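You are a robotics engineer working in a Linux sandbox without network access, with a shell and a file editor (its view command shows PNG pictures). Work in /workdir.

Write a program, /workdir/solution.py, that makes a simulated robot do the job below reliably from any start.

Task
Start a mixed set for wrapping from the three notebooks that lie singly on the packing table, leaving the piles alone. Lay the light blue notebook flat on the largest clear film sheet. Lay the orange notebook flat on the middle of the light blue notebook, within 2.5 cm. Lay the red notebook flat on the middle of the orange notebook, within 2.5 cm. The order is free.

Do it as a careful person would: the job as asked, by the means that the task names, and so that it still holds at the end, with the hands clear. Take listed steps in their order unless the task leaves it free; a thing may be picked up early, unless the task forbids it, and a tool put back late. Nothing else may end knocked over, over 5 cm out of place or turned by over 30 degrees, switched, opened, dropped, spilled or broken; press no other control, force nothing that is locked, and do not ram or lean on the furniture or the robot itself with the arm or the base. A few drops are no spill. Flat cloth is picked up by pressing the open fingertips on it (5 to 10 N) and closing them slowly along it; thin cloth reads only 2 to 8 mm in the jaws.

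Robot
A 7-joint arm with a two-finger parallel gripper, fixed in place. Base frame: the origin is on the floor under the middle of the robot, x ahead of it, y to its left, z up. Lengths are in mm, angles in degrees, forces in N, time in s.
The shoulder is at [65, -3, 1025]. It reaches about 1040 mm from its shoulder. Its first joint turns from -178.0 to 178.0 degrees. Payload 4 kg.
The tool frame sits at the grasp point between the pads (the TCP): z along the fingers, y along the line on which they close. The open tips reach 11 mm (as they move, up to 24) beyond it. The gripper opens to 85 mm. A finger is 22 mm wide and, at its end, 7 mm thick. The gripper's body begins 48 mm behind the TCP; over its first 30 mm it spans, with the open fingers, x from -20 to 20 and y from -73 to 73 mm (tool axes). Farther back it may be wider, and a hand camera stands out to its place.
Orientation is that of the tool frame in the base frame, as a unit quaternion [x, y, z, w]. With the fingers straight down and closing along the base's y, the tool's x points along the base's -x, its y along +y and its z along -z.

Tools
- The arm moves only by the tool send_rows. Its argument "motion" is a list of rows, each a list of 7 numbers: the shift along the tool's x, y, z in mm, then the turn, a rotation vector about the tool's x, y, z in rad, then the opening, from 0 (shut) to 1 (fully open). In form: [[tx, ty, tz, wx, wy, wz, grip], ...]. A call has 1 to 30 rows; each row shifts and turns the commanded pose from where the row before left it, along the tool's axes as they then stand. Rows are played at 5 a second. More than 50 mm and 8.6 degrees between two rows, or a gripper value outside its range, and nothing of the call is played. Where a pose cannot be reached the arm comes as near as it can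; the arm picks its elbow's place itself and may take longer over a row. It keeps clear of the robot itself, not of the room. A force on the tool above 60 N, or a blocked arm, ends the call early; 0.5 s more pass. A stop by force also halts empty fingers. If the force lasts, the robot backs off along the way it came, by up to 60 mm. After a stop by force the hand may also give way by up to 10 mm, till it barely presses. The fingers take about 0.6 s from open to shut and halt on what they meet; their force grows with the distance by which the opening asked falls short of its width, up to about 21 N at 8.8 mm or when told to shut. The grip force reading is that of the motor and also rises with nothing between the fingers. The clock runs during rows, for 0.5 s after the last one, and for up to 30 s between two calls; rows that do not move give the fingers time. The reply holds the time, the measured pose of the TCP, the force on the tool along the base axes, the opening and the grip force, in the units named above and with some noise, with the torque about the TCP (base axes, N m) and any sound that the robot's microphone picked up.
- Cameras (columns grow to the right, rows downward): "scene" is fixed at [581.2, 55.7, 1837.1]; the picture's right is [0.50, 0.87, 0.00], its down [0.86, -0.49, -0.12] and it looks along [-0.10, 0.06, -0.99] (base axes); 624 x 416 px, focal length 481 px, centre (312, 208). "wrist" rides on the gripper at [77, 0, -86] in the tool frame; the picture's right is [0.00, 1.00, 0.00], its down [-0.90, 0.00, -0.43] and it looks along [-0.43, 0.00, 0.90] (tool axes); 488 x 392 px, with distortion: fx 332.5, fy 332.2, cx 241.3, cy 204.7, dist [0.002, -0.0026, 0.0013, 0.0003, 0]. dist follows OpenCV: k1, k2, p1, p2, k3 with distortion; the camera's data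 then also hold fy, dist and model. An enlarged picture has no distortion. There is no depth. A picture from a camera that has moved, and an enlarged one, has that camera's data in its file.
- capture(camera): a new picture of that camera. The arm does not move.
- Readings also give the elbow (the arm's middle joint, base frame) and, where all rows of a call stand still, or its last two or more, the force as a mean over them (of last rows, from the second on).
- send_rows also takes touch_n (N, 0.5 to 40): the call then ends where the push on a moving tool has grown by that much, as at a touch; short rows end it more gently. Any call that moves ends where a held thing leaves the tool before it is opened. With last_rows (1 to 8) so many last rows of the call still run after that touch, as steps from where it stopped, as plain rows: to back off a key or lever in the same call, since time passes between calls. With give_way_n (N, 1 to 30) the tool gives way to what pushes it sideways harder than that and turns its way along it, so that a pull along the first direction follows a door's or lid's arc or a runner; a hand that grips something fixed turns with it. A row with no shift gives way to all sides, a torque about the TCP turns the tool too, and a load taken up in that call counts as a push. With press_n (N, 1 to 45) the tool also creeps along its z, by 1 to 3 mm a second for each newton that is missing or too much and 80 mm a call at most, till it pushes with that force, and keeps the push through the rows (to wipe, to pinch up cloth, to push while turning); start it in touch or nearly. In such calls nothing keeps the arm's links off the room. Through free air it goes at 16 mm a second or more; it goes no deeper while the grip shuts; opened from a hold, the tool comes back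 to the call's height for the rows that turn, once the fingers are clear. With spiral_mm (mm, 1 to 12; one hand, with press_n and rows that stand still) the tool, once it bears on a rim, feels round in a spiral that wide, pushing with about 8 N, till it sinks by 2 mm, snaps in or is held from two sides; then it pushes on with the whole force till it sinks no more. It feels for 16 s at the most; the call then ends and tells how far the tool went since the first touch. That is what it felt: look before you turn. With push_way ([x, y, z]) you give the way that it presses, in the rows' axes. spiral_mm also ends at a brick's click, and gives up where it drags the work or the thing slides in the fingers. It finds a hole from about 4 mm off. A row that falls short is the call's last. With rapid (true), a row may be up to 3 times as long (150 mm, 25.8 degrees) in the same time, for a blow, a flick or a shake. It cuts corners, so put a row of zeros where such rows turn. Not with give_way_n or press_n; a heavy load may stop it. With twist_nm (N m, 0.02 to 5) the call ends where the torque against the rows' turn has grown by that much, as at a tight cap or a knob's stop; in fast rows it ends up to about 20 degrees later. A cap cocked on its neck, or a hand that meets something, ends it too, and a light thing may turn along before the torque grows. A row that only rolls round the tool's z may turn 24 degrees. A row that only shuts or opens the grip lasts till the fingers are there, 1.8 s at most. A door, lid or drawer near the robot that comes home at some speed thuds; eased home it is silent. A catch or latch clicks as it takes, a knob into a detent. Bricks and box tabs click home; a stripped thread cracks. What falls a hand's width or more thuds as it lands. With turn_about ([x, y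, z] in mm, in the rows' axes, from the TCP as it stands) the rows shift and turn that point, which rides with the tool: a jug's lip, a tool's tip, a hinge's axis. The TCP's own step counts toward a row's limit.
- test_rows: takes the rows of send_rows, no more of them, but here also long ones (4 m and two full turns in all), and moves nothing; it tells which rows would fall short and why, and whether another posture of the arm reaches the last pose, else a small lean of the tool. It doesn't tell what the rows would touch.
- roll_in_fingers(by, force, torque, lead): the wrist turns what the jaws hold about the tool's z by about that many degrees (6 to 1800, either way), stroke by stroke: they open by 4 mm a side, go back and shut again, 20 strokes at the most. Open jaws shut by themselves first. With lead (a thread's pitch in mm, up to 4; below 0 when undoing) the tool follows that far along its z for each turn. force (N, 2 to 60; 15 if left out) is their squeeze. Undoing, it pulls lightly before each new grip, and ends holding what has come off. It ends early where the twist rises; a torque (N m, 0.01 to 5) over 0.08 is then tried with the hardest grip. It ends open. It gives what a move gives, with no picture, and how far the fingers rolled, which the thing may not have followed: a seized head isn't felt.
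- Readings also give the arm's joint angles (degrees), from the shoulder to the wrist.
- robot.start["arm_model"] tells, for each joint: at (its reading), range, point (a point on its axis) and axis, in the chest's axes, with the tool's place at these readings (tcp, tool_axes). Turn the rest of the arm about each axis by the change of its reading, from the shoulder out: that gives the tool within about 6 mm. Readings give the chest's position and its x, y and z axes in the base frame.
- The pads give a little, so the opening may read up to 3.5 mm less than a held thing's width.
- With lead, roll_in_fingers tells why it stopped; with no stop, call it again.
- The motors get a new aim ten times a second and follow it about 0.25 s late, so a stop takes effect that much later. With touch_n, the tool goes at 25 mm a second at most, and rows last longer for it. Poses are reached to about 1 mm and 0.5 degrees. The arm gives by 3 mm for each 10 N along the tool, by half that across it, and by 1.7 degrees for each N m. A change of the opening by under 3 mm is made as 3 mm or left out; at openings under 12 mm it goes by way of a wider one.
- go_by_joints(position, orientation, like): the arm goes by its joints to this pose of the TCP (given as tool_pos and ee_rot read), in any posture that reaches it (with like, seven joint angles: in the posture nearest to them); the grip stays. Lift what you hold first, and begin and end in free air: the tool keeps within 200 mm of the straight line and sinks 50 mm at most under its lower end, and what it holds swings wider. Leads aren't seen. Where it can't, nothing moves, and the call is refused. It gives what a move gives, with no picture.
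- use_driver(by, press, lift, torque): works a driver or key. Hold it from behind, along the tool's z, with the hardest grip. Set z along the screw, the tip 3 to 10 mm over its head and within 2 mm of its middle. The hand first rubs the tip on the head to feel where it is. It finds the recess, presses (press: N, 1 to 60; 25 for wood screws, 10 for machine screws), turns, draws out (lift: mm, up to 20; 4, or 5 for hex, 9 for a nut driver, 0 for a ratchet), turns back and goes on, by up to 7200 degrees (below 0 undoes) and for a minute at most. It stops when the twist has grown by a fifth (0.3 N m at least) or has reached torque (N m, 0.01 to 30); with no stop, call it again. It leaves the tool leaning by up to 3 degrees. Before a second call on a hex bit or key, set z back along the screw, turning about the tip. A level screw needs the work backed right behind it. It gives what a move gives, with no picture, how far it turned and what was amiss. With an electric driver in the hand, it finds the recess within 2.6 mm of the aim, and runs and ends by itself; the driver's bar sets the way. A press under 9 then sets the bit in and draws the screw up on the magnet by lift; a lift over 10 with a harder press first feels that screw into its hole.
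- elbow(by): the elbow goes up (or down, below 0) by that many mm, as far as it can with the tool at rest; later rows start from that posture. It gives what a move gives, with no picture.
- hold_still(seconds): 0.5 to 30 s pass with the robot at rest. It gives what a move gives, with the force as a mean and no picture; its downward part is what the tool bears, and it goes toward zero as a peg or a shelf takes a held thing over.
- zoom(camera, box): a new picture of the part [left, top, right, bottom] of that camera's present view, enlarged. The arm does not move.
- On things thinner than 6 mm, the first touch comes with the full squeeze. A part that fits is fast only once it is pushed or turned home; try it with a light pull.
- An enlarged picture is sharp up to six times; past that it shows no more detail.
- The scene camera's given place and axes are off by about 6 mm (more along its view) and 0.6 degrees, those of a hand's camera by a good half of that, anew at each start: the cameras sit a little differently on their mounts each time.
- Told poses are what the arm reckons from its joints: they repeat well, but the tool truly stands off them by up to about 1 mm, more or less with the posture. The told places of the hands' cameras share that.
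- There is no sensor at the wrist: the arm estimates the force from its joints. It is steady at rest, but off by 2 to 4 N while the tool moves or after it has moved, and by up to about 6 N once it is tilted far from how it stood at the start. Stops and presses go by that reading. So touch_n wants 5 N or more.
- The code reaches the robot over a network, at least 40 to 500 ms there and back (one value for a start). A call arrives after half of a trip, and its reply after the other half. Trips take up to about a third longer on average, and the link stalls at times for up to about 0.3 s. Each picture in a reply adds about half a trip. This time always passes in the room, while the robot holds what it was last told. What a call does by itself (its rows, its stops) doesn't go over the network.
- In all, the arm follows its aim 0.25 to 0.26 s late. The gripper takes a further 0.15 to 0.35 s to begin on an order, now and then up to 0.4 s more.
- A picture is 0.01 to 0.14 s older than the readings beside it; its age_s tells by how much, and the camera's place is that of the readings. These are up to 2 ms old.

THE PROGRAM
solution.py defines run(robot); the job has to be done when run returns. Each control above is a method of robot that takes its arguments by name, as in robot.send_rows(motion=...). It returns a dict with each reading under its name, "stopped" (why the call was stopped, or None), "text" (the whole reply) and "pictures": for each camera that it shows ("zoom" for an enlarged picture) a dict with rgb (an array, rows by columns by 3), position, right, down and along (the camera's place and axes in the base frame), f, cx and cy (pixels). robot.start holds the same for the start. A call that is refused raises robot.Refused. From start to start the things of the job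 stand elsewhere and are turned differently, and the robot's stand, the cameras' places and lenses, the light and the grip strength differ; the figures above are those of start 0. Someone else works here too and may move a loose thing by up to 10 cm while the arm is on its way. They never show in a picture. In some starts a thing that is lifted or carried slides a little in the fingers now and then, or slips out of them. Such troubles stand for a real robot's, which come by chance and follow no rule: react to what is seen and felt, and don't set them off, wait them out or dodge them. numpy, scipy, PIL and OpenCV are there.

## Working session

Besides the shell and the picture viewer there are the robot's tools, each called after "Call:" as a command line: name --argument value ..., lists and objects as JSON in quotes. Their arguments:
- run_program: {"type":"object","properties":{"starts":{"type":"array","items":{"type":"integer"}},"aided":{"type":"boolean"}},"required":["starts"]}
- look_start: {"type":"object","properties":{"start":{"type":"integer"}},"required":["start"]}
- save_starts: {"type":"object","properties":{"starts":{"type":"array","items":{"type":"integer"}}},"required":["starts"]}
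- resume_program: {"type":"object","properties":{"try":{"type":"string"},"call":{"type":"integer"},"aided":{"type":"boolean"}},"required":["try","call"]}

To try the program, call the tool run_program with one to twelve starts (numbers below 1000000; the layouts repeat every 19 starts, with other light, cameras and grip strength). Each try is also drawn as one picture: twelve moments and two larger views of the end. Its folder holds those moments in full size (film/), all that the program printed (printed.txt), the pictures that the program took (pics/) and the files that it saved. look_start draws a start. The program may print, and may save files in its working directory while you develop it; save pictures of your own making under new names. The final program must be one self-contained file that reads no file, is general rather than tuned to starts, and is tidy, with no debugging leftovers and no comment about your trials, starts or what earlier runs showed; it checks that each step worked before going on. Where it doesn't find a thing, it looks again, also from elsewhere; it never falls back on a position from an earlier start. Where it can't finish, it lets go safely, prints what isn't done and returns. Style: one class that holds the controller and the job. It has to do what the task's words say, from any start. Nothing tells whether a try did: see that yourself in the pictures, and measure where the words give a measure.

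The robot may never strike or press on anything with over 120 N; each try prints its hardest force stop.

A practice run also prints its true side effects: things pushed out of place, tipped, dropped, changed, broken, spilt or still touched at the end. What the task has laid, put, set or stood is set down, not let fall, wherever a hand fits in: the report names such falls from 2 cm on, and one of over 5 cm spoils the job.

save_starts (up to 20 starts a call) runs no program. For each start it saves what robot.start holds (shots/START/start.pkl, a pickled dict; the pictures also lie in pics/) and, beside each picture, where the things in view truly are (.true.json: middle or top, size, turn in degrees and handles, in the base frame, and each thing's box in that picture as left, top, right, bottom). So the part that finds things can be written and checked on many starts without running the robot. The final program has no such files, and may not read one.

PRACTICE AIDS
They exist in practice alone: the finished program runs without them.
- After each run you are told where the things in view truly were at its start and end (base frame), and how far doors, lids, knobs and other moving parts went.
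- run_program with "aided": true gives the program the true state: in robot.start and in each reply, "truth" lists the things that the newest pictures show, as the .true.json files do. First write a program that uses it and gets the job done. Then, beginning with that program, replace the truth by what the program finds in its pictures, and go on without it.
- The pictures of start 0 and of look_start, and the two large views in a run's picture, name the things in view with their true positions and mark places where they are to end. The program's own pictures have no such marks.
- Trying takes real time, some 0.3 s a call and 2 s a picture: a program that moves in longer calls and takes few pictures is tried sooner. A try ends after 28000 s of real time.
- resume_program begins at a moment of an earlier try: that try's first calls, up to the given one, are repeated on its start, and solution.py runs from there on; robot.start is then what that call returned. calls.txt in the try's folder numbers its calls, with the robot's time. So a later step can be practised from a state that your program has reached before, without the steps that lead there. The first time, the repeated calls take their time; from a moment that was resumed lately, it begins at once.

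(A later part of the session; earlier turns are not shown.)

```bash
cd /workdir && cat dev/mk.sh && wc dev/main.py && sed -n 1,420p dev/main.py
```

```text
cd /workdir; if [ "$1" = aid ]; then cat dev/main.py dev/aid.py > solution.py; else cp dev/main.py solution.py; fi
  928  5555 50076 dev/main.py
"""Stack the light blue, orange and red notebooks on the largest film sheet.

A notebook is wider than the jaws open, so each one is slid over the table's front edge, taken
there by its faces, carried low, and laid down far edge first. Lengths are in mm, angles in degrees.
"""
from collections import namedtuple

import cv2
import numpy as np
from scipy.spatial.transform import Rotation

UP = np.array([0.0, 0.0, 1.0])

# A rectangle on the table: its middle, the heading of its long side, and (length, width).
Rect = namedtuple("Rect", "xy heading size")


class Setback(Exception):
    """A step did not come out as intended."""


class NotebookStacker:
    ORDER = ("light blue", "orange", "red")
    HUES = {"light blue": (198, 20), "orange": (36, 22), "red": (352, 17)}  # middle, half range
    COVER = (146.0, 89.0)
    OUTLINE = (146.0, 99.0)        # the cover with room for the coil on either side
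    THICKNESS = 7.2
    FILM = (420.0, 345.0)
    BENCH_HEIGHT = 760.0            # serves until the table has been touched

    SHOULDER = np.array([60.0, 0.0, 1025.0])
    WRIST_TO_TCP = 309.0
    EASY_REACH, FULL_REACH = 695.0, 722.0       # shoulder to wrist
    HAND_CAMERA = np.array([77.0, 0.0, -86.0])
    FULL_OPENING, SIDE_OPENING = 85.0, 36.0
    FINGER_HALF_WIDTH, FINGER_THICKNESS = 11.0, 7.5

    STATIONS = np.arange(400.0, 621.0, 20.0)    # along the edge, where a level hand clears the stand
    STATION_DEPTH = 27.0            # how far a notebook's middle stays inside the edge
    CARRY_PITCH, LANDING_PITCH, PARTING_PITCH = 18.0, 21.0, 30.0
    CARRY_GAP = 13.0                # under a carried notebook: a fall from there does no harm
    BRISK_STEP = 48.0               # a row of a brisk push
    STACK_TOLERANCE, FILM_TOLERANCE = 12.0, 40.0
    MOST_STEPS, MOST_SETBACKS_IN_A_ROW = 150, 10

    def __init__(self, robot):
        self.robot = robot
        self.opening = self.FULL_OPENING
        self.table_z = self.BENCH_HEIGHT
        self.edge_heading = 0.0     # of the front edge's inward normal
        self.edge_offset = None     # of the front edge along that normal
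        self.film = None
        self.books = {}
        self.touched_heights = []
        self.stacked = []
        self.holding = False
        self.in_posture = False
        self.note(robot.start)

    # ------------------------------------------------------------------ geometry

    @staticmethod
    def unit(heading):
        angle = np.radians(heading)
        return np.stack([np.cos(angle), np.sin(angle)], axis=-1)

    @staticmethod
    def wrap(angle, period=360.0):
        return (angle + period / 2) % period - period / 2

    def bearing(self, xy):
        """Heading from the shoulder to a place."""
        dx, dy = np.asarray(xy)[:2] - self.SHOULDER[:2]
        return np.degrees(np.arctan2(dy, dx))

    def depth(self, xy):
        """How far inside the table's front edge a place lies."""
        return np.asarray(xy) @ self.unit(self.edge_heading) - self.edge_offset

    def on_table(self, depth, along):
        return (np.multiply.outer(self.edge_offset + depth, self.unit(self.edge_heading))
                + np.multiply.outer(along, self.unit(self.edge_heading + 90)))

    def half_extent(self, rect, heading):
        turn = np.radians(rect.heading - heading)
        return (rect.size[0] * np.abs(np.cos(turn)) + rect.size[1] * np.abs(np.sin(turn))) / 2

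    def gap(self, a, b):
        """Clearance between two rectangles, negative where they overlap. Takes arrays of poses."""
        gaps = [np.abs(np.sum((a.xy - b.xy) * self.unit(axis), axis=-1))
                - self.half_extent(a, axis) - self.half_extent(b, axis)
                for axis in (a.heading, a.heading + 90, b.heading, b.heading + 90)]
        return np.max(np.broadcast_arrays(*gaps), axis=0)

    def inset(self, inner, outer):
        """How far one rectangle lies within another, negative where it sticks out."""
        return min(side / 2 - abs((inner.xy - outer.xy) @ self.unit(axis)) - self.half_extent(inner, axis)
                   for side, axis in zip(outer.size, (outer.heading, outer.heading + 90)))

    def outline(self, book):
        return book._replace(size=self.OUTLINE)

    def upright(self, heading, lean=0.0):
        """Fingers down and leaning towards the heading; the hand camera is on that side."""
        out, lean = np.append(self.unit(heading), 0), np.radians(lean)
        x, z = out * np.cos(lean) + UP * np.sin(lean), out * np.sin(lean) - UP * np.cos(lean)
        return np.column_stack([x, np.cross(z, x), z])

    def level(self, heading, pitch=0.0):
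        """Fingers along the heading and pitched down, one above the other; tool y points up."""
        pitch = np.radians(pitch)
        x = np.append(self.unit(heading + 90), 0)
        z = np.append(self.unit(heading), 0) * np.cos(pitch) - UP * np.sin(pitch)
        return np.column_stack([x, np.cross(z, x), z])

    @staticmethod
    def tip_length(opening):
        """How far the fingertips reach beyond the TCP; they swing on 57.5 mm links."""
        return np.sqrt(57.5 ** 2 - (opening / 2 - 5.7) ** 2) - 32.8

    def reaching(self, pose_at, least_lean=0):
        """The pose pose_at(lean) that leans no more than the arm's reach demands, or None."""
        for lean in range(least_lean, 56):
            position, axes = pose_at(lean)
            span = np.linalg.norm(position - self.WRIST_TO_TCP * axes[:, 2] - self.SHOULDER)
            if span < np.interp(lean, (30, 55), (self.EASY_REACH, self.FULL_REACH)):
                return position, axes
        return None

    def fingertip_pose(self, xy, z, heading, opening, least_lean=0):
        """The pose that puts the lowest edge of the fingertips at a point, or None."""
        def pose_at(lean):
            axes = self.upright(heading, lean)
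            tip = [-self.FINGER_HALF_WIDTH, 0, self.tip_length(opening)]
            return np.append(xy, z) - axes @ tip, axes
        return self.reaching(pose_at, least_lean)

    # ------------------------------------------------------------------ arm

    def note(self, reply):
        self.reply = reply
        self.position = np.array(reply["tool_pos"], float)
        self.axes = Rotation.from_quat(reply["ee_rot"]).as_matrix()

    def rows_through(self, poses, step=40.0, turn=7.0, start=None):
        """Rows that lead through poses (position, axes), each optionally with a new opening."""
        position, axes = start or (self.position, self.axes)
        rows = []
        for goal, goal_axes, *opening in poses:
            self.opening = opening[0] if opening else self.opening
            spin = Rotation.from_matrix(axes.T @ goal_axes).as_rotvec()
            count = max(1, int(np.ceil(max(np.linalg.norm(goal - position) / step,
                                           np.degrees(np.linalg.norm(spin)) / turn))))
            for _ in range(count):
                shift = axes.T @ (goal - position) / count
                rows.append([float(v) for v in (*shift, *spin / count, self.opening / self.FULL_OPENING)])
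                axes = axes @ Rotation.from_rotvec(spin / count).as_matrix()
            position = goal
        return rows

    def play(self, rows, parting=False, **options):
        """Plays rows; tells whether a touch that was asked for ended them.

        Fingertips that part from a pressed cover are reported like a lost thing, which is then no fault.
        """
        for first in range(0, len(rows), 30):
            self.note(self.robot.send_rows(motion=rows[first:first + 30], **options))
            stop = self.reply["stopped"] or ""
            if self.holding and (self.reply["width"] < 2.5 or "left the tool" in stop):
                self.holding = False
                raise Setback("the notebook left the fingers")
            if "as much as was asked" in stop or (parting and "left the tool" in stop):
                return True
            if stop:
                raise Setback(stop)
        return False

    def move(self, *poses, step=40.0, turn=7.0):
        self.play(self.rows_through(poses, step, turn))
        if np.linalg.norm(self.position - poses[-1][0]) > 15:
            self.in_posture = False
            raise Setback("the arm fell short of its pose")

    def shift(self, offset, step=40.0):
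        self.play(self.rows_through([(self.position + offset, self.axes)], step))

    def feel(self, offset, step=3.0):
        """Moves slowly by the offset at most; tells whether the tool met something."""
        return self.play(self.rows_through([(self.position + offset, self.axes)], step), touch_n=6)

    def set_opening(self, opening):
        self.opening = opening
        self.play([[0, 0, 0, 0, 0, 0, opening / self.FULL_OPENING]] * 2)

    def swing(self, pose, like):
        """Goes through free air to a pose, in the posture nearest to the given joint angles."""
        self.note(self.robot.go_by_joints(position=pose[0].tolist(), like=[float(q) for q in like],
                                          orientation=Rotation.from_matrix(pose[1]).as_quat().tolist()))
        if self.reply["stopped"]:
            raise Setback(self.reply["stopped"])

    def rise(self, height=120.0):
        """Lifts the TCP straight up to at least this height over the table."""
        missing = self.table_z + height - self.position[2]
        if missing > 5:
            self.shift(missing * UP)

    def travel(self, pose, opening):
        """Brings the upright hand to a pose above the table, staying well over the notebooks."""
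        self.rise(min(120.0, pose[0][2] - self.table_z))
        if not self.in_posture:
            bearing = self.bearing(pose[0])
            self.swing((pose[0], pose[1]), [bearing, 35, 0, 80, 0, 60, 0])
            self.in_posture = True
        self.move((*pose, opening), step=45.0, turn=8.0)

    def touch_down(self, pose, opening, margin=8.0):
        """Lowers the fingertips to about this pose until they touch; returns how much higher that was."""
        position, axes = pose
        self.travel((position + 55 * UP, axes), opening)
        self.move((position + margin * UP, axes), step=16.0)
        if not self.feel(-(2 * margin + 6) * UP):
            raise Setback("the fingertips found nothing to touch")
        return self.position[2] - position[2]

    # ------------------------------------------------------------------ pictures

    def capture(self, camera):
        picture = dict(self.robot.capture(camera=camera)["pictures"][camera])
        picture["clear"] = np.ones(picture["rgb"].shape[:2], np.uint8)
        if camera == "wrist":
            inner, tip = self.reply["width"] / 2 - 2, self.tip_length(self.reply["width"]) + 3
            for side in (-1, 1):
                finger = np.array([[x, side * y, z] for x in (-13, 15) for y, z in (
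                    (inner, tip), (inner + 13, tip), (inner + 37, tip - 55), (inner, tip - 55),
                    (inner, -55), (75, -55))])
                corners = self.project(picture, self.position + finger @ self.axes.T)
                cv2.fillConvexPoly(picture["clear"], cv2.convexHull(corners.astype(np.int32)), 0)
        return picture

    @staticmethod
    def project(picture, points):
        rays = points - np.asarray(picture["position"])
        distance = np.maximum(rays @ picture["along"], 1.0)
        x, y = rays @ picture["right"] / distance, rays @ picture["down"] / distance
        k1, k2, p1, p2, k3 = picture.get("dist", np.zeros(5))
        r2 = np.minimum(x * x + y * y, 2.0)
        radial = 1 + r2 * (k1 + r2 * (k2 + r2 * k3))
        x, y = (x * radial + 2 * p1 * x * y + p2 * (r2 + 2 * x * x),
                y * radial + 2 * p2 * x * y + p1 * (r2 + 2 * y * y))
        return np.stack([picture["cx"] + picture["f"] * x,
                         picture["cy"] + picture.get("fy", picture["f"]) * y], axis=-1)

    def plan_view(self, picture, middle, radius, cell, z, slope=(0.0, 0.0)):
        """The picture as a square map (columns along x) of a plane through middle and z, and where it is seen."""
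        ticks = np.arange(-round(radius / cell), round(radius / cell) + 1) * cell
        x, y = np.meshgrid(ticks, ticks)
        points = np.stack([middle[0] + x, middle[1] + y, z + slope[0] * x + slope[1] * y], axis=-1)
        pixels = np.clip(self.project(picture, points), -10, 5000).astype(np.float32)
        rgb = cv2.remap(picture["rgb"].astype(np.float32), pixels, None, cv2.INTER_LINEAR,
                        borderMode=cv2.BORDER_REPLICATE)
        return rgb, cv2.remap(picture["clear"], pixels, None, cv2.INTER_NEAREST) > 0

    @staticmethod
    def table_brightness(picture):
        rgb = picture["rgb"].astype(np.float32)
        value = rgb.max(axis=2)
        return np.percentile(value[value - rgb.min(axis=2) < 0.2 * value + 1], 80)

    def colour_masks(self, picture, rgb):
        hue = cv2.cvtColor(rgb / 255, cv2.COLOR_RGB2HSV)[..., 0]
        vivid = np.ptp(rgb, axis=2) > np.maximum(0.36 * self.table_brightness(picture), 0.38 * rgb.max(axis=2))
        return {colour: vivid & (np.abs(self.wrap(hue - middle)) < span)
                for colour, (middle, span) in self.HUES.items()}

    def fit_rectangle(self, votes, middle, cell, size, about=None):
        """Lays a rectangle on a map of votes (+1 for, -1 against, 0 unseen), at any heading or about one.

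        Returns it with the shares of its area for and against, and of its surround for.
        """
        half = votes.shape[0] // 2
        inner = tuple(2 * round((side / cell - 1) / 2) + 1 for side in size)
        outer = tuple(side + 2 * max(2, round(0.08 * size[1] / cell)) for side in inner)

        def turned(heading):
            matrix = cv2.getRotationMatrix2D((half, half), heading, 1)
            return cv2.warpAffine(votes, matrix, votes.shape)

        def total(values, box):
            return cv2.boxFilter(values, -1, box, normalize=False, borderType=cv2.BORDER_CONSTANT)

        def best(heading):
            values = turned(heading)
            favour = np.maximum(values, 0)
            score = total(values, inner) - total(favour, outer) + total(favour, inner)
            _, peak, _, place = cv2.minMaxLoc(cv2.GaussianBlur(score, (0, 0), 1.0))
            return peak, heading, place

        headings = np.arange(0.0, 180.0, 5.0) if about is None else about + np.arange(-15.0, 16.0, 5.0)
        rough = max(best(heading) for heading in headings)[1]
        _, heading, (column, row) = max(best(rough + change) for change in np.arange(-4, 4.1, 0.5))
        values = turned(heading)
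        favour, against = np.maximum(values, 0), np.maximum(-values, 0)
        inside, area = total(favour, inner)[row, column], np.prod(inner)
        xy = middle + cell * ((column - half) * self.unit(heading) + (row - half) * self.unit(heading + 90))
        return (Rect(xy, heading, size), inside / area, total(against, inner)[row, column] / area,
                (total(favour, outer)[row, column] - inside) / (np.prod(outer) - area))

    @staticmethod
    def solid(mask):
        """A cover's colour mask without specks, and with its print and glare filled in."""
        mask = cv2.morphologyEx(mask.astype(np.uint8), cv2.MORPH_OPEN, np.ones((3, 3)))
        mask = cv2.morphologyEx(mask, cv2.MORPH_CLOSE, cv2.getStructuringElement(cv2.MORPH_ELLIPSE, (25, 25)))
        for contour in cv2.findContours(mask, cv2.RETR_EXTERNAL, cv2.CHAIN_APPROX_SIMPLE)[0]:
            cv2.fillConvexPoly(mask, cv2.convexHull(contour), 1)
        return mask > 0

    def fit_cover(self, picture, colour, spot, z, radius=140.0, slope=(0.0, 0.0), about=None, above=ORDER):
        """Lays a cover on its colour near a spot; covers that may lie above it and the dark hand hide it."""
        rgb, seen = self.plan_view(picture, spot, radius, 1.0, z, slope)
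        masks = {name: mask & seen for name, mask in self.colour_masks(picture, rgb).items()}
        cover = self.solid(masks[colour])
        others = np.any([self.solid(masks[name]) for name in above], axis=0)
        bare = seen & (rgb.max(axis=2) > 0.35 * self.table_brightness(picture))
        votes = np.select([cover, others, bare], [1.0, 0.05, -1.0]).astype(np.float32)
        size = (self.COVER[0] / np.hypot(1, np.hypot(*slope)), self.COVER[1])
        return self.fit_rectangle(votes, spot, 1.0, size, about)

    def find_book(self, picture, colour, z, near=None, within=220.0, least_seen=0.8):
        """The cover of this colour and of a notebook's size at the height z, or None."""
        middle, radius = (np.array([620.0, 100.0]), 720.0) if near is None else (near, within)
        rgb, seen = self.plan_view(picture, middle, radius, 4.0, z)
        patches = cv2.dilate((self.colour_masks(picture, rgb)[colour] & seen).astype(np.uint8), np.ones((5, 5)))
        _, _, stats, centres = cv2.connectedComponentsWithStats(patches)
        found = []
        for area, centre in zip(stats[1:, cv2.CC_STAT_AREA] * 16, centres[1:]):
            spot = middle + 4.0 * (centre - patches.shape[0] // 2)
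            if least_seen < area / np.prod(self.COVER) < 2.5 and np.linalg.norm(spot - self.SHOULDER[:2]) < 1000:
                book, favour, against, spill = self.fit_cover(picture, colour, spot, z)
                if favour >= least_seen and against < 0.2 and spill < 0.35:
                    found.append((favour - spill, book))
        return max(found, key=lambda entry: entry[0])[1] if found else None

    def find_film(self, picture):
        """The best place for the large sheet in a picture, and whether all of the sheet is seen there.

        The film is a little greener than the cloth under it, whatever the shading.
        """
        middle, cell = np.array([650.0, 0.0]), 5.0
        smooth = dict(picture, rgb=cv2.GaussianBlur(picture["rgb"].astype(np.float32), (0, 0), 1.2))
        rgb, seen = self.plan_view(smooth, middle, 800.0, cell, self.table_z)
        value = rgb.max(axis=2)
        pale = seen & (value > 0.55 * self.table_brightness(picture)) & (np.ptp(rgb, axis=2) < 0.22 * value)
        usable = (pale & (rgb.min(axis=2) < 250)).astype(np.float32)
        if usable.sum() < 500:
            return None, False
        green = np.log(rgb + 1) @ np.array([-0.5, 1, -0.5], np.float32)
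        green = np.clip(green - np.median(green[usable > 0]), -0.03, 0.03)
        green = cv2.blur(green * usable, (3, 3)) / np.maximum(cv2.blur(usable, (3, 3)), 1e-3)
        levels = np.clip(128 + 4000 * green, 0, 255).astype(np.uint8)
        threshold, _ = cv2.threshold(levels[usable > 0], 0, 255, cv2.THRESH_OTSU)
        covered = np.any(list(self.colour_masks(picture, rgb).values()), axis=0)
        covered = cv2.dilate(covered.astype(np.uint8), np.ones((5, 5))) > 0
        votes = np.where(usable > 0, np.where(levels > threshold, 1, -1), np.where(seen & ~pale, -1, 0))
        film, favour, against, spill = self.fit_rectangle((votes * ~covered).astype(np.float32), middle, cell, self.FILM)
        return (film if favour > 0.25 else None), favour > 0.78 and against < 0.08 and spill < 0.3

    def find_edge(self, picture, middle, radius):
        """The table's front edge against the dark floor: (heading of its normal, offset), or None."""
        cell = radius / 150
        rgb, seen = self.plan_view(picture, middle, radius, cell, self.table_z)
        light = cv2.blur(rgb.min(axis=2), (1, 5)) / self.table_brightness(picture)
        points = []
        for row in range(0, light.shape[0], 3):
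            for column in np.flatnonzero((light[row, :-1] < 0.42) & (light[row, 1:] >= 0.42)):
                floor, top = slice(column - 12, column - 2), slice(column + 3, column + 25)
                if (12 <= column < light.shape[1] - 25 and seen[row, floor.start:top.stop].all()
                        and light[row, floor].max() < 0.42 and light[row, top].min() > 0.5):
                    points.append(middle + cell * (np.array([column + 0.5, row]) - light.shape[0] // 2))
        if len(points) < 15:
            return None
        points, lines = np.array(points), []
        for heading in np.arange(-20, 20.1, 0.5):
            offsets = points @ self.unit(heading)
            support = np.clip(1 - np.abs(offsets[:, None] - offsets) / (3 * cell), 0, 1).sum(axis=1)
            lines.append((support.max(), heading, offsets[support.argmax()]))
        support, heading, offset = max(lines)
        return (heading, offset) if support > 12 else None

    # ------------------------------------------------------------------ looking

    def look_at(self, xy, distance=300.0):
        """A picture of a place from above, with the open fingers out of the way."""
        heading = self.bearing(xy)

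        def pose_at(lean):
            axes = self.upright(heading, lean)
            sight = axes @ [-0.24, 0, 0.97]
            return np.append(xy, self.table_z) - distance * sight - axes @ self.HAND_CAMERA, axes

        pose = self.reaching(pose_at, least_lean=10)
        if pose is None:
            raise Setback("a place to be looked at is out of reach")
        self.travel(pose, self.FULL_OPENING)
        return self.capture("wrist")

    def sweep(self):
        """Wide pictures that between them cover the table within reach."""
        for heading, radius in ((20, 600), (50, 650), (-20, 620), (35, 820), (0, 820), (-30, 800)):
            yield self.look_at(self.SHOULDER[:2] + radius * self.unit(heading), 520.0)

    def locate_edge(self):
        for spot in ([470.0, 480.0], [560.0, 400.0], [400.0, 560.0]):
            edge = self.find_edge(self.look_at(np.array(spot), 400.0), np.array(spot), 300.0)
            if edge is not None:
                self.edge_heading, self.edge_offset = edge
                return
        raise Setback("the table's front edge was not found")

    def locate_film(self):
```

```bash
cd /workdir; ls runs | tail -20
```

```text
020_start16
020_start3
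020_start9
021_start16
022_start16
023_start1
023_start3
023_start43
023_start44
023_start45
023_start46
023_start48
023_start49
023_start50
023_start51
023_start52
023_start55
024_start44
025_start55
025_start66
```

```bash
cd /workdir && sed -n 420,700p dev/main.py
```

```text
    def locate_film(self):
        def guesses():
            if self.film is not None:
                yield self.film
            yield self.find_film(self.capture("scene"))[0]
            for picture in self.sweep():
                yield self.find_film(picture)[0]

        for film in guesses():
            for _ in range(2):
                if film is not None and np.linalg.norm(film.xy - self.SHOULDER[:2]) < 880:
                    film, whole = self.find_film(self.look_at(film.xy, 590.0))
                    if whole:
                        self.film = film
                        return
        raise Setback("the large film sheet was not found")

    def top_z(self, colour, xy):
        """The height of a notebook's cover, were it lying at this place."""
        below = self.ORDER[:self.ORDER.index(colour)]
        layers = sum(np.linalg.norm(self.books[name].xy - xy) < 60 for name in below if name in self.stacked)
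        return self.table_z + (layers + 1) * self.THICKNESS

    def locate(self, colour):
        """Measures a notebook from close above; returns it and the picture."""
        def guesses():
            z = self.table_z + self.THICKNESS
            if colour in self.books:
                yield self.books[colour]
            yield self.find_book(self.capture("scene"), colour, z, least_seen=0.5)
            for picture in self.sweep():
                yield self.find_book(picture, colour, z, least_seen=0.5)

        for book in guesses():
            for _ in range(3):
                if book is None:
                    break
                aim, picture = book.xy, self.look_at(book.xy)
                book = self.find_book(picture, colour, self.top_z(colour, aim), aim, 300.0, least_seen=0.3)
                if book is not None and np.linalg.norm(book.xy - aim) < 45:
                    self.books[colour] = book
                    return book, picture
        raise Setback(f"the {colour} notebook was not found")

    def same_place(self, a, b, distance, turn):
        return np.linalg.norm(a.xy - b.xy) < distance and abs(self.wrap(a.heading - b.heading, 180)) < turn

    def singles(self, besides):
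        return [name for name in self.ORDER if name != besides and name not in self.stacked]

    def check_others(self, besides):
        """Looks again at any other notebook that the overhead camera shows in a new place."""
        picture = self.capture("scene")
        for colour in self.stacked[-1:] + self.singles(besides):
            known = self.books.get(colour)
            z = self.top_z(colour, known.xy) if known else self.table_z + self.THICKNESS
            book = self.find_book(picture, colour, z)
            if known and (book is None or self.same_place(book, known, 35, 10)):
                continue
            if book:
                self.books[colour] = book
            if colour in self.stacked:
                self.stacked.pop()
                raise Setback(f"the {colour} notebook has been moved on the stack")
            self.locate(colour)

    def locate_covered(self, colour, upper, picture):
        """Measures a stacked notebook by what shows of it under or beside an upper one."""
        layers = self.ORDER.index(colour) + 1
        book, _, against, _ = self.fit_cover(picture, colour, upper.xy, self.table_z + layers * self.THICKNESS,
                                             radius=230.0, above=self.ORDER[layers:])
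        if against < 0.15:
            self.books[colour] = book
        return self.books[colour]

    # ------------------------------------------------------------------ planning slides

    def sample_paths(self, keys, count):
        """Poses along paths of two legs each; keys is [path, start | corner | end, x | y | heading]."""
        share = np.linspace(0, 1, count)[1:, None]
        return np.concatenate([keys[:, leg, None] + share * (keys[:, leg + 1] - keys[:, leg])[:, None]
                               for leg in (0, 1)], axis=1)

    def path_costs(self, book, keys, obstacles):
        """Length of each path, more where it passes close to things; infinite where it is blocked."""
        legs = np.diff(keys, axis=1)
        lengths, turns = np.linalg.norm(legs[..., :2], axis=-1), np.abs(legs[..., 2])
        costs = lengths.sum(axis=1) + (turns ** 2 / (lengths + 1)).sum(axis=1) * 5
        costs[(turns > 0.4 * lengths + 1).any(axis=1)] = np.inf     # the fingertips would slip round
        for obstacle in obstacles:
            free = np.flatnonzero(np.isfinite(costs))
            poses = self.sample_paths(keys[free], 20)
            gaps = self.gap(Rect(poses[..., :2], poses[..., 2], self.OUTLINE), obstacle)
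            needed = min(12.0, self.gap(self.outline(book), obstacle) - 0.5)
            costs[free] += np.where(gaps.min(axis=1) < needed, np.inf, 8 * np.maximum(30 - gaps, 0).mean(axis=1))
        return costs

    def open_spots(self):
        """Places on the working part of the table where a notebook may lie or pass."""
        spots = self.on_table(*np.meshgrid(np.arange(90.0, 361, 30), np.arange(60.0, 691, 30))).reshape(-1, 2)
        return spots[np.linalg.norm(spots - self.SHOULDER[:2], axis=1) < 830]

    def plan_to_edge(self, book, obstacles):
        """Key poses that slide a notebook to overhang the front edge end on, or None."""
        turn = self.wrap(self.edge_heading - book.heading, 180)
        stations = self.on_table(np.full_like(self.STATIONS, self.STATION_DEPTH), self.STATIONS)
        keys = np.array([[[*book.xy, book.heading], [*corner, book.heading + share * turn],
                          [*station, book.heading + turn]]
                         for station in stations for corner in [(book.xy + station) / 2, *self.open_spots()]
                         for share in ((0, 0.25, 0.5, 0.75, 1) if abs(turn) > 10 else (0.5,))])
        costs = self.path_costs(book, keys, obstacles) + 0.6 * np.abs(keys[:, 2, 1] - 470)
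        return keys[costs.argmin()] if np.isfinite(costs.min()) else None

    def plan_out_of_way(self, book, obstacles, lane):
        """Key poses that slide a notebook clear of the poses in lane, or None."""
        spots = self.open_spots()
        parked = Rect(spots[:, None], book.heading, self.OUTLINE)
        clear = spots[self.gap(parked, Rect(lane[:, :2], lane[:, 2], self.OUTLINE)).min(axis=1) > 35]
        near = spots[np.linalg.norm(spots - book.xy, axis=1) < 200]
        keys = np.array([[[*xy, book.heading] for xy in (book.xy, corner, spot)]
                         for spot in clear for corner in [(book.xy + spot) / 2, *near]]).reshape(-1, 3, 3)
        costs = self.path_costs(book, keys, obstacles)
        return keys[costs.argmin()] if np.isfinite(costs).any() else None

    def first_slide(self, colour, movable, lane=None):
        """The notebook to slide, and its key poses, so that this one gets to the edge or out of a lane.

        That is another one of the movable notebooks where it blocks the way. None if nothing helps.
        """
        book = self.books[colour]
        for ignoring in [[]] + [[name] for name in movable] + [movable] * (len(movable) > 1):
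            obstacles = self.obstacles(colour, ignoring)
            keys = self.plan_to_edge(book, obstacles) if lane is None else self.plan_out_of_way(book, obstacles, lane)
            if keys is None:
                continue
            if not ignoring:
                return colour, keys
            way = self.sample_paths(keys[None], 20)[0]
            for name in ignoring:
                if self.gap(Rect(way[:, :2], way[:, 2], self.OUTLINE), self.outline(self.books[name])).min() < 12:
                    slide = self.first_slide(name, [other for other in movable if other != name], way)
                    if slide is not None:
                        return slide
        return None

    def obstacles(self, colour, ignoring=()):
        return [self.film] + [self.outline(book) for name, book in self.books.items()
                              if name != colour and name not in ignoring]

    def fingers_behind(self, book, heading):
        """The room that the fingertips need on the table to push a notebook along a heading."""
        behind = self.half_extent(self.outline(book), heading) + 23
        return Rect(book.xy - behind * self.unit(heading), heading, (24.0, 86.0))

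    def push_poses(self, book, heading, distance, z, brisk=False):
        """Opening and tool poses, behind a notebook's edge and at the end of a push; or None."""
        lengthwise = abs(self.wrap(heading - book.heading, 180)) < 45
        opening, half = (50.0, self.COVER[0] / 2) if lengthwise else (70.0, self.COVER[1] / 2 + 2)
        run_up = 22 + (-distance - 22) % self.BRISK_STEP if brisk else 14.0     # brisk: whole rows
        outward = abs(self.wrap(heading - self.bearing(book.xy)))
        for facing, front in ((heading, 2 * self.FINGER_HALF_WIDTH), (heading + 180, 0.0))[::1 if outward < 90 else -1]:
            poses = [self.fingertip_pose(book.xy + (travel - half - front) * self.unit(heading), z, facing, opening)
                     for travel in (-run_up, distance)]
            if None in poses or abs(self.wrap(facing - self.bearing(book.xy))) > 140:
                continue
            if front == 0 or all(axes[2, 0] < 0.15 for _, axes in poses):
                return opening, poses
        return None

    def plan_off_film(self, colour):
        """The first of at most two straight pushes that leave a notebook on the bare table, or None."""
        book = self.books[colour]
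        others = {name: self.outline(other) for name, other in self.books.items() if name != colour}

        def cost_of(start, heading, distance):
            if self.push_poses(start, heading, distance, self.table_z) is None:
                return np.inf
            way = np.linspace(0, distance, 12)[:, None] * self.unit(heading)
            cost = distance + 60
            for name, other in others.items():
                gaps = self.gap(Rect(start.xy + way, start.heading, self.OUTLINE), other)
                if gaps.min() < min(6.0, gaps[0] - 0.5):
                    cost += np.inf if name in self.stacked else 300 - 10 * gaps.min()
                if self.gap(self.fingers_behind(start, heading), other) < 0 and gaps[0] > -20:
                    cost = np.inf
            return cost if 75 < self.depth(start.xy + way[-1]) < 385 else np.inf

        def last_push(start, heading):
            distances = np.arange(20.0, 480.0, 10.0)
            ends = Rect(start.xy + distances[:, None] * self.unit(heading), start.heading, self.OUTLINE)
            free = (ends.xy - self.film.xy) @ self.unit(self.edge_heading + 90) > 150
            free &= self.gap(ends, self.film) > 14
            distance = distances[free.argmax()]
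            return (cost_of(start, heading, distance) if free.any() else np.inf), heading, distance

        headings = book.heading + np.arange(0, 360, 90)
        plans = [last_push(book, heading) for heading in headings]
        for heading in headings:
            for distance in np.arange(30.0, 211.0, 30.0):
                first = cost_of(book, heading, distance)
                if first < min(plans)[0]:
                    moved = book._replace(xy=book.xy + distance * self.unit(heading))
                    plans.append((first + min(last_push(moved, heading + side)[0] for side in (90, -90)),
                                  heading, distance))
        cost, heading, distance = min(plans)
        return (heading, distance) if np.isfinite(cost) else None

    # ------------------------------------------------------------------ handling

    def push(self, colour, heading, distance, layers_below=0, brisk=False):
        """Pushes a notebook by its edge with both fingertips, which puts no load on what is under it.

        A brisk push leaves a notebook underneath behind, where a slow one would take it along.
        """
        floor = self.table_z + layers_below * self.THICKNESS
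        plan = self.push_poses(self.books[colour], heading, distance, floor, brisk)
        if plan is None:
            raise Setback(f"the {colour} notebook cannot be pushed from that side")
        opening, (start, end) = plan
        if layers_below:
            self.travel((start[0] + 55 * UP, start[1]), opening)
            self.move((start[0] + 14 * UP, start[1]), step=16.0)
            clearance = 3.0
            if self.feel((start[0][2] + clearance - self.position[2]) * UP):
                raise Setback("something is in the way of the fingers")
        else:
            clearance = self.touch_down(start, opening, margin=16.0) + 2.5
            self.shift(7 * UP)
            self.move((start[0] + clearance * UP, start[1]), step=8.0)
        self.move((end[0] + clearance * UP, end[1]), step=self.BRISK_STEP + 1.5 if brisk else 12.0)
        self.books[colour] = self.books[colour]._replace(xy=self.books[colour].xy + distance * self.unit(heading))
        self.shift(np.append(-6 * self.unit(heading), 0))

    def drag_poses(self, path, z):
        """Opening and tool poses that keep both fingertips on a notebook along a path, or None.

        Within reach they press on the end that is to stay on the table: the other end then bears
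        little, and does not catch on a seam.
        """
        inward = 1 if abs(self.wrap(path[-1, 2] - self.edge_heading)) < 90 else -1
        for offset in inward * np.array([48.0, 0.0, -48.0]):
            spots, choices = path[:, :2] + offset * self.unit(path[:, 2]), []
            for across in np.arange(-180, 180, 15):     # the tool's heading against the notebook's long side
                facings = path[:, 2] + across
                twist = np.abs(self.wrap(facings - [self.bearing(xy) for xy in spots]))
                cosine, sine = np.maximum(np.abs(self.unit(across)), 0.01)
                room = min((self.COVER[1] / 2 - 14 - self.FINGER_HALF_WIDTH * sine) / cosine,
                           (self.COVER[0] / 2 - 3 - abs(offset) - self.FINGER_HALF_WIDTH * cosine) / sine)
                opening = min(2 * (room - self.FINGER_THICKNESS), 60.0)
                poses = [self.fingertip_pose(xy - self.FINGER_HALF_WIDTH * self.unit(facing), z, facing, opening)
                         for xy, facing in zip(spots, facings)]
                if opening > 34 and twist.max() < 120 and None not in poses:
                    lean = np.degrees(np.arcsin(max(axes[2, 0] for _, axes in poses)))
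                    if lean < 35 or offset * inward < 0:
                        choices.append((lean + 0.15 * twist.mean() - opening, opening, poses))
            if choices:
                return min(choices, key=lambda choice: choice[0])[1:]
        return None

    def drag(self, colour, keys):
        """Presses two fingertips on a notebook's cover and slides it through the key poses."""
        path = [keys[0]]
        for start, end in zip(keys, keys[1:]):
            path += list(np.linspace(start, end, 2 + int(np.linalg.norm(end[:2] - start[:2]) / 18))[1:])
        top = self.top_z(colour, keys[0, :2])
        plan = self.drag_poses(np.array(path), top)
        if plan is None:
            raise Setback(f"the {colour} notebook is out of reach")
        opening, poses = plan
        higher = self.touch_down(poses[0], opening, margin=12.0 if self.touched_heights else 18.0)

        book, favour, _, _ = self.fit_cover(self.capture("wrist"), colour, keys[0, :2], top + higher, about=keys[0, 2])
        if favour < 0.1 or not self.same_place(book, self.books[colour], 14, 8):
            self.locate(colour)
            raise Setback(f"the {colour} notebook was no longer under the fingers")
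        if not self.touched_heights or abs(higher) < 4:
            self.touched_heights.append(self.table_z + higher)
            self.table_z = float(np.median(self.touched_heights))

        def press(rows):
            self.play(rows, press_n=10, push_way=(self.axes.T @ -UP).tolist())
```

```bash
cd /workdir && sed -n 700,930p dev/main.py; cat dev/aid.py; cat dev/c.sh
```

```text
            self.play(rows, press_n=10, push_way=(self.axes.T @ -UP).tolist())

        press([[0, 0, 0, 0, 0, 0, opening / self.FULL_OPENING]] * 3)
        rows = self.rows_through(poses[1:], start=poses[0])
        for part in np.array_split(rows, int(np.ceil(len(rows) / 12))):
            press(part.tolist())
        self.books[colour] = Rect(keys[-1, :2], keys[-1, 2], self.COVER)
        self.play(self.rows_through([(self.position + 25 * UP, self.axes)], 9.0), parting=True)

    def lined_up(self, book):
        """Whether a notebook lies end on to that part of the front edge where the hand can take it."""
        along = book.xy @ self.unit(self.edge_heading + 90)
        return (abs(self.wrap(book.heading - self.edge_heading, 180)) < 10
                and self.STATIONS[0] - 20 < along < self.STATIONS[-1] + 20)

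    def overhangs(self, book):
        return self.lined_up(book) and 12 < self.depth(book.xy) < self.STATION_DEPTH + 11

    def bring_to_edge(self, colour):
        """Slides a notebook to the front edge, or first another one out of its way."""
        book, outward = self.books[colour], self.edge_heading + 180
        if (self.lined_up(book) and self.STATION_DEPTH < self.depth(book.xy) < 110
                and all(self.gap(self.fingers_behind(book, outward), other) > 0 for other in self.obstacles(colour))):
            return self.push(colour, outward, self.depth(book.xy) - self.STATION_DEPTH)
        slide = self.first_slide(colour, self.singles(colour))
        if slide is None:
            raise Setback(f"there is no free way to the table's edge for the {colour} notebook")
        self.drag(*slide)
        if slide[0] != colour:
            self.locate(slide[0])

    def take(self, book):
        """Grips the overhang by its faces; returns the heading and how deep the pads hold it."""
        skew = self.wrap(book.heading - self.edge_heading, 180)
        heading, opening = self.edge_heading + skew, self.SIDE_OPENING
        along = np.append(self.unit(heading), 0)
        reach_in = (self.COVER[0] / 2 - self.depth(book.xy) / np.cos(np.radians(skew))
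                    - self.FINGER_HALF_WIDTH * abs(np.tan(np.radians(skew))) - 8)
        reach_in = min(reach_in, 36.0)
        end = np.append(book.xy, self.table_z + self.THICKNESS / 2 + 0.5) - self.COVER[0] / 2 * along
        before = end - (self.tip_length(opening) + 14) * along
        axes = self.level(heading)
        self.move((before + 110 * UP, axes, opening), step=45.0, turn=8.0)
        self.move((before, axes), step=30.0)
        if self.feel(end + (reach_in - self.tip_length(self.THICKNESS)) * along - self.position, step=5.0):
            self.shift(-5 * along)
        reach_in = (self.position - end) @ along + self.tip_length(self.THICKNESS)
        if reach_in > 20:
            self.set_opening(0.0)
            self.holding = 3.5 < self.reply["width"] < 12
        if not self.holding:
            self.set_opening(opening)
            self.move((before, axes), step=15.0)
            raise Setback("the grip missed the notebook")
        return heading, reach_in

    def held_pose(self, xy, heading, pitch, height, reach_in):
        """The tool's pose with the held notebook's far edge this high over where it would lie at xy."""
        axes = self.level(heading, pitch)
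        far_edge = np.append(xy + self.COVER[0] / 2 * self.unit(heading), self.table_z + height)
        length = self.COVER[0] - reach_in + self.tip_length(self.THICKNESS)
        return far_edge - length * axes[:, 2] + self.THICKNESS / 2 * axes[:, 1], axes

    def laying_heading(self, base):
        """In line with what the notebook is laid on, as far as the arm has room for that."""
        middle = self.edge_heading - 70
        return middle + np.clip(self.wrap(base.heading - middle, 180), -25, 25)

    def held_middle(self, reach_in):
        """Where the middle of the held notebook's cover is, if it has not slid in the fingers."""
        ahead = self.COVER[0] / 2 - reach_in + self.tip_length(self.THICKNESS)
        return self.position + ahead * self.axes[:, 2] + self.THICKNESS / 2 * self.axes[:, 1]

    def sight_landing(self, colour, base, reach_in):
        """Where to aim the held notebook and how deep it is held now, by a picture from overhead.

        The camera's own error is the same for it and the stack, so it drops out of the way between them.
        """
        picture, middle, normal = self.capture("scene"), self.held_middle(reach_in), self.axes[:, 1]
        held, favour, against, _ = self.fit_cover(picture, colour, middle[:2], middle[2], slope=-normal[:2] / normal[2])
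        top = self.table_z + len(self.stacked) * self.THICKNESS
        seen = self.find_book(picture, self.stacked[-1], top, base.xy, least_seen=0.7)
        if seen is None:
            return base, reach_in
        if not self.same_place(seen, base, 30, 15):
            base = self.books[self.stacked[-1]] = seen
        if favour < 0.55 or against > 0.12:
            return base, reach_in
        slide = (held.xy - middle[:2]) - (seen.xy - base.xy)
        outward = np.clip(slide @ self.axes[:2, 2], 0, reach_in - 12)
        return base._replace(xy=base.xy - slide + outward * self.axes[:2, 2]), reach_in - outward

    def carry_and_lay(self, colour):
        book, layers = self.books[colour], len(self.stacked)
        base = self.books[self.stacked[-1]] if layers else self.film
        heading, reach_in = self.take(book)
        laying = self.laying_heading(base)

        def over(xy, facing, notebooks):
            height = self.CARRY_GAP + notebooks * self.THICKNESS
            return self.held_pose(xy, facing, self.CARRY_PITCH, height, reach_in)

        try:
            self.move((self.position + 8 * UP, self.axes), over(book.xy + 15 * self.unit(heading), heading, 1),
                      step=20.0, turn=5.0)
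            self.move(over(book.xy + 120 * self.unit(self.edge_heading - 25), heading - 20, 1),
                      over(base.xy - 175 * self.unit(laying), laying, max(layers, 1)))
            if layers:
                base, reach_in = self.sight_landing(colour, base, reach_in)
                laying = self.laying_heading(base)
            self.move(over(base.xy, laying, layers), step=30.0)
            self.lay(base.xy, laying, layers * self.THICKNESS + 0.8, reach_in)
        except Setback:
            self.books[colour] = book._replace(xy=self.held_middle(reach_in)[:2])
            raise
        self.books[colour] = Rect(base.xy, laying, self.COVER)

    def lay(self, xy, heading, height, reach_in):
        """Sets the far edge down, lowers the near edge on the lower finger, and draws that out."""
        length, along, opening = self.COVER[0], np.append(self.unit(heading), 0), self.SIDE_OPENING
        far_edge = np.append(xy, self.table_z + height) + length / 2 * along

        def bearing_it(pitch, lift):
            axes = self.level(heading, pitch)
            near_edge = far_edge - np.sqrt(length ** 2 - lift ** 2) * along + lift * UP
            return near_edge - (self.tip_length(opening) - reach_in) * axes[:, 2] + opening / 2 * axes[:, 1], axes

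        first = (self.LANDING_PITCH, length * self.unit(self.LANDING_PITCH)[1] - (opening - self.THICKNESS) / 2)
        last = (self.PARTING_PITCH, 2.5 + self.unit(self.PARTING_PITCH) @ (self.FINGER_THICKNESS, reach_in))
        self.move(self.held_pose(xy, heading, self.LANDING_PITCH, height, reach_in), step=7.0, turn=1.2)
        self.holding = False
        self.set_opening(opening)
        self.move(*[bearing_it(*key) for key in np.linspace(first, last, 7)[1:]])
        self.play(self.rows_through([(self.position - (reach_in + 22) * along, self.axes)], 5.0), parting=True)

    # ------------------------------------------------------------------ the job

    def centre_on(self, colour, base, layers):
        """Pushes a notebook that lies on or leans against the stack one step towards its middle."""
        book = self.books[colour]
        headings = book.heading + np.arange(0, 360, 90)
        errors = self.unit(headings) @ (base.xy - book.xy)
        below = layers if self.inset(Rect(book.xy, 0.0, (0.0, 0.0)), base) > 0 else 0
        for index in np.argsort(-errors)[:2]:
            if errors[index] > 3 and self.push_poses(book, headings[index], errors[index], self.table_z, brisk=True):
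                return self.push(colour, headings[index], errors[index], below, brisk=True)
        raise Setback(f"the {colour} notebook cannot be pushed to the middle")

    def finish_layer(self, colour):
        """Counts a well centred notebook as laid, or first slides the stack to the middle of the film."""
        book = self.books[colour]
        self.locate_film()
        way = self.film.xy - book.xy
        if np.linalg.norm(way) < self.FILM_TOLERANCE:
            self.stacked.append(colour)
        elif self.stacked or self.inset(book, self.film) > 10:
            self.drag(colour, np.array([[*book.xy, book.heading], [*self.film.xy, book.heading]]))
            for name in self.stacked:
                self.books[name] = self.books[name]._replace(xy=self.books[name].xy + way)

    def advance(self):
        """Looks at the next notebook of the stack and does the one step that it needs."""
        layers = len(self.stacked)
        colour = self.ORDER[layers]
        known = self.books.get(colour)
        if known is None or (self.gap(known, self.film) > 0 and not self.overhangs(known)):
            self.check_others(colour)
        book, picture = self.locate(colour)

        if layers and np.linalg.norm(book.xy - self.books[self.stacked[-1]].xy) < 220:
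            base = self.locate_covered(self.stacked[-1], book, picture)
            if np.linalg.norm(book.xy - base.xy) < self.STACK_TOLERANCE:
                if layers > 1:
                    bottom = self.locate_covered(self.stacked[0], base, picture)
                    if np.linalg.norm(base.xy - bottom.xy) > self.STACK_TOLERANCE + 2:
                        return self.centre_on(self.stacked[-1], bottom, 1)
                return self.finish_layer(colour)
            if self.gap(book, base) < -10:
                return self.centre_on(colour, base, layers)
        if not layers and self.inset(book, self.film) > 10:
            return self.finish_layer(colour)

        if self.gap(self.outline(book), self.film) < -8:
            push = self.plan_off_film(colour)
            if push is None:
                raise Setback(f"there is no way to push the {colour} notebook off the film")
            self.push(colour, *push)
        elif self.overhangs(book):
            self.carry_and_lay(colour)
        else:
            self.bring_to_edge(colour)

    def withdraw(self):
        """Lets go of what is held, low over the table, and lifts the hand clear."""
        if self.holding:
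            heading = np.degrees(np.arctan2(self.axes[1, 2], self.axes[0, 2]))
            xy = self.position[:2] + 60 * self.unit(heading)
            under = sum(np.linalg.norm(self.books[name].xy - xy) < 150 for name in self.stacked)
            if self.depth(xy) < 130:
                xy = xy + (130 - self.depth(xy)) * self.unit(self.edge_heading)
                self.move(self.held_pose(xy, heading, self.LANDING_PITCH, 25.0, 34.0), step=20.0)
            self.lay(xy, heading, under * self.THICKNESS + 0.8, 34.0)
        if abs(self.axes[2, 1]) > 0.5 and self.position[2] < self.table_z + 25:
            self.set_opening(self.SIDE_OPENING)
            self.shift(-45 * self.axes[:, 2], step=15.0)
        self.rise()

    def run(self):
        setbacks = 0
        for _ in range(self.MOST_STEPS):
            try:
                self.withdraw()
                if len(self.stacked) == len(self.ORDER) or setbacks >= self.MOST_SETBACKS_IN_A_ROW:
                    break
                if self.edge_offset is None:
                    self.locate_edge()
                if self.film is None:
                    self.locate_film()
                self.advance()
                setbacks = 0
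            except (Setback, self.robot.Refused) as setback:
                print("setback:", setback)
                setbacks += 1
        missing = self.ORDER[len(self.stacked):]
        print("Not laid in place: " + ", ".join(missing) if missing else "The notebooks are stacked on the film.")


def run(robot):
    NotebookStacker(robot).run()


import time as _t
def run(robot):
    S=NotebookStacker; log=open('log.txt','w'); s=S(robot); truth={}
    np.set_printoptions(precision=0,suppress=True,linewidth=200)
    def P(*a): print(f"[{s.reply['time']:.0f}]",*a,file=log,flush=True)
    def T(n):
        t=truth.get(n+' notebook'); return t and (t['centre'],t['yaw'],t['tilt'])
    class W:
        def __getattr__(_,n):
            f=getattr(robot,n)
            if n in('Refused','start'): return f
            def g(**k):
                r=f(**k)
                for t in r.get('truth') or []: truth[t['name']]=t
                if r['stopped'] and 'as much' not in r['stopped']: P('  STOP',n,r['stopped'],r['tool_pos'],r['width'],r['wrist_force'])
                if 'short' in r['text'] or 'sound' in r['text']: P('  TEXT',r['text'].split('chest axes')[-1][40:],r['joint angles'])
                return r
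            return g
    s.robot=W()
    def wrap(name,fmt):
        f=getattr(s,name)
        def g(*a,**k):
            try: r=f(*a,**k)
            except Exception as e: P(name,'FAILED',repr(e)); raise
            P(name,fmt(a,r)); return r
        setattr(s,name,g)
    wrap('locate',lambda a,r:(a[0],r[0].xy,round(float(r[0].heading)),T(a[0])))
    wrap('locate_edge',lambda a,r:(float(s.edge_heading),round(s.edge_offset)))
    wrap('locate_film',lambda a,r:(s.film.xy,float(s.film.heading),(truth.get('wrapping film') or {}).get('centre')))
    wrap('drag',lambda a,r:(a[0],a[1].round().astype(int).tolist(),round(s.opening),round(s.table_z,1)))
    wrap('push',lambda a,r:(a[0],[round(float(v)) for v in a[1:]]))
    wrap('take',lambda a,r:(np.array(r),s.reply['width'],s.reply['joint angles']))
    wrap('lay',lambda a,r:(a[0],round(a[1]),s.reply['joint angles']))
    wrap('locate_covered',lambda a,r:(a[0],r.xy,round(float(r.heading)),T(a[0])))
    wrap('sight_landing',lambda a,r:(a[1].xy,round(a[2]),'->',r[0].xy,round(r[1]),T(s.stacked[-1])))
    wrap('touch_down',lambda a,r:(round(s.table_z+r,1),'lean',round(np.degrees(np.arcsin(s.axes[2,0]))),'w',round(a[1])))
    lay=s.lay
    def lay2(xy,h,z,d):
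        if 'truth' in robot.start:
            s.capture('wrist'); c=S.ORDER[len(s.stacked)]; t=truth[c+' notebook']
            P('  in hand',s.axes.T@(np.array(t['centre'])-s.position),'expected z',round(73-d+24.7),'yaw',round(s.wrap(t['yaw']+90-h,180)),s.reply['width'])
        return lay(xy,h,z,d)
    s.lay=lay2
    if 'TWEAK' in globals(): TWEAK(s)
    s.run()
sed -e 's/array(//g; s/; the commanded pose is now the measured one//; s/np.float64//g; s/\.0\b//g; s/stopped in row/row/; s/the held thing left the tool/LEFT/; s/light blue/blue/; s/send_rows //; s/\.\([], ]\)/\1/g; s/[][(),'"'"']//g; s/  */ /g' "$@" | cut -c1-170
```

```bash
cd /workdir && sh dev/mk.sh aid
```

```text
(no output)
```

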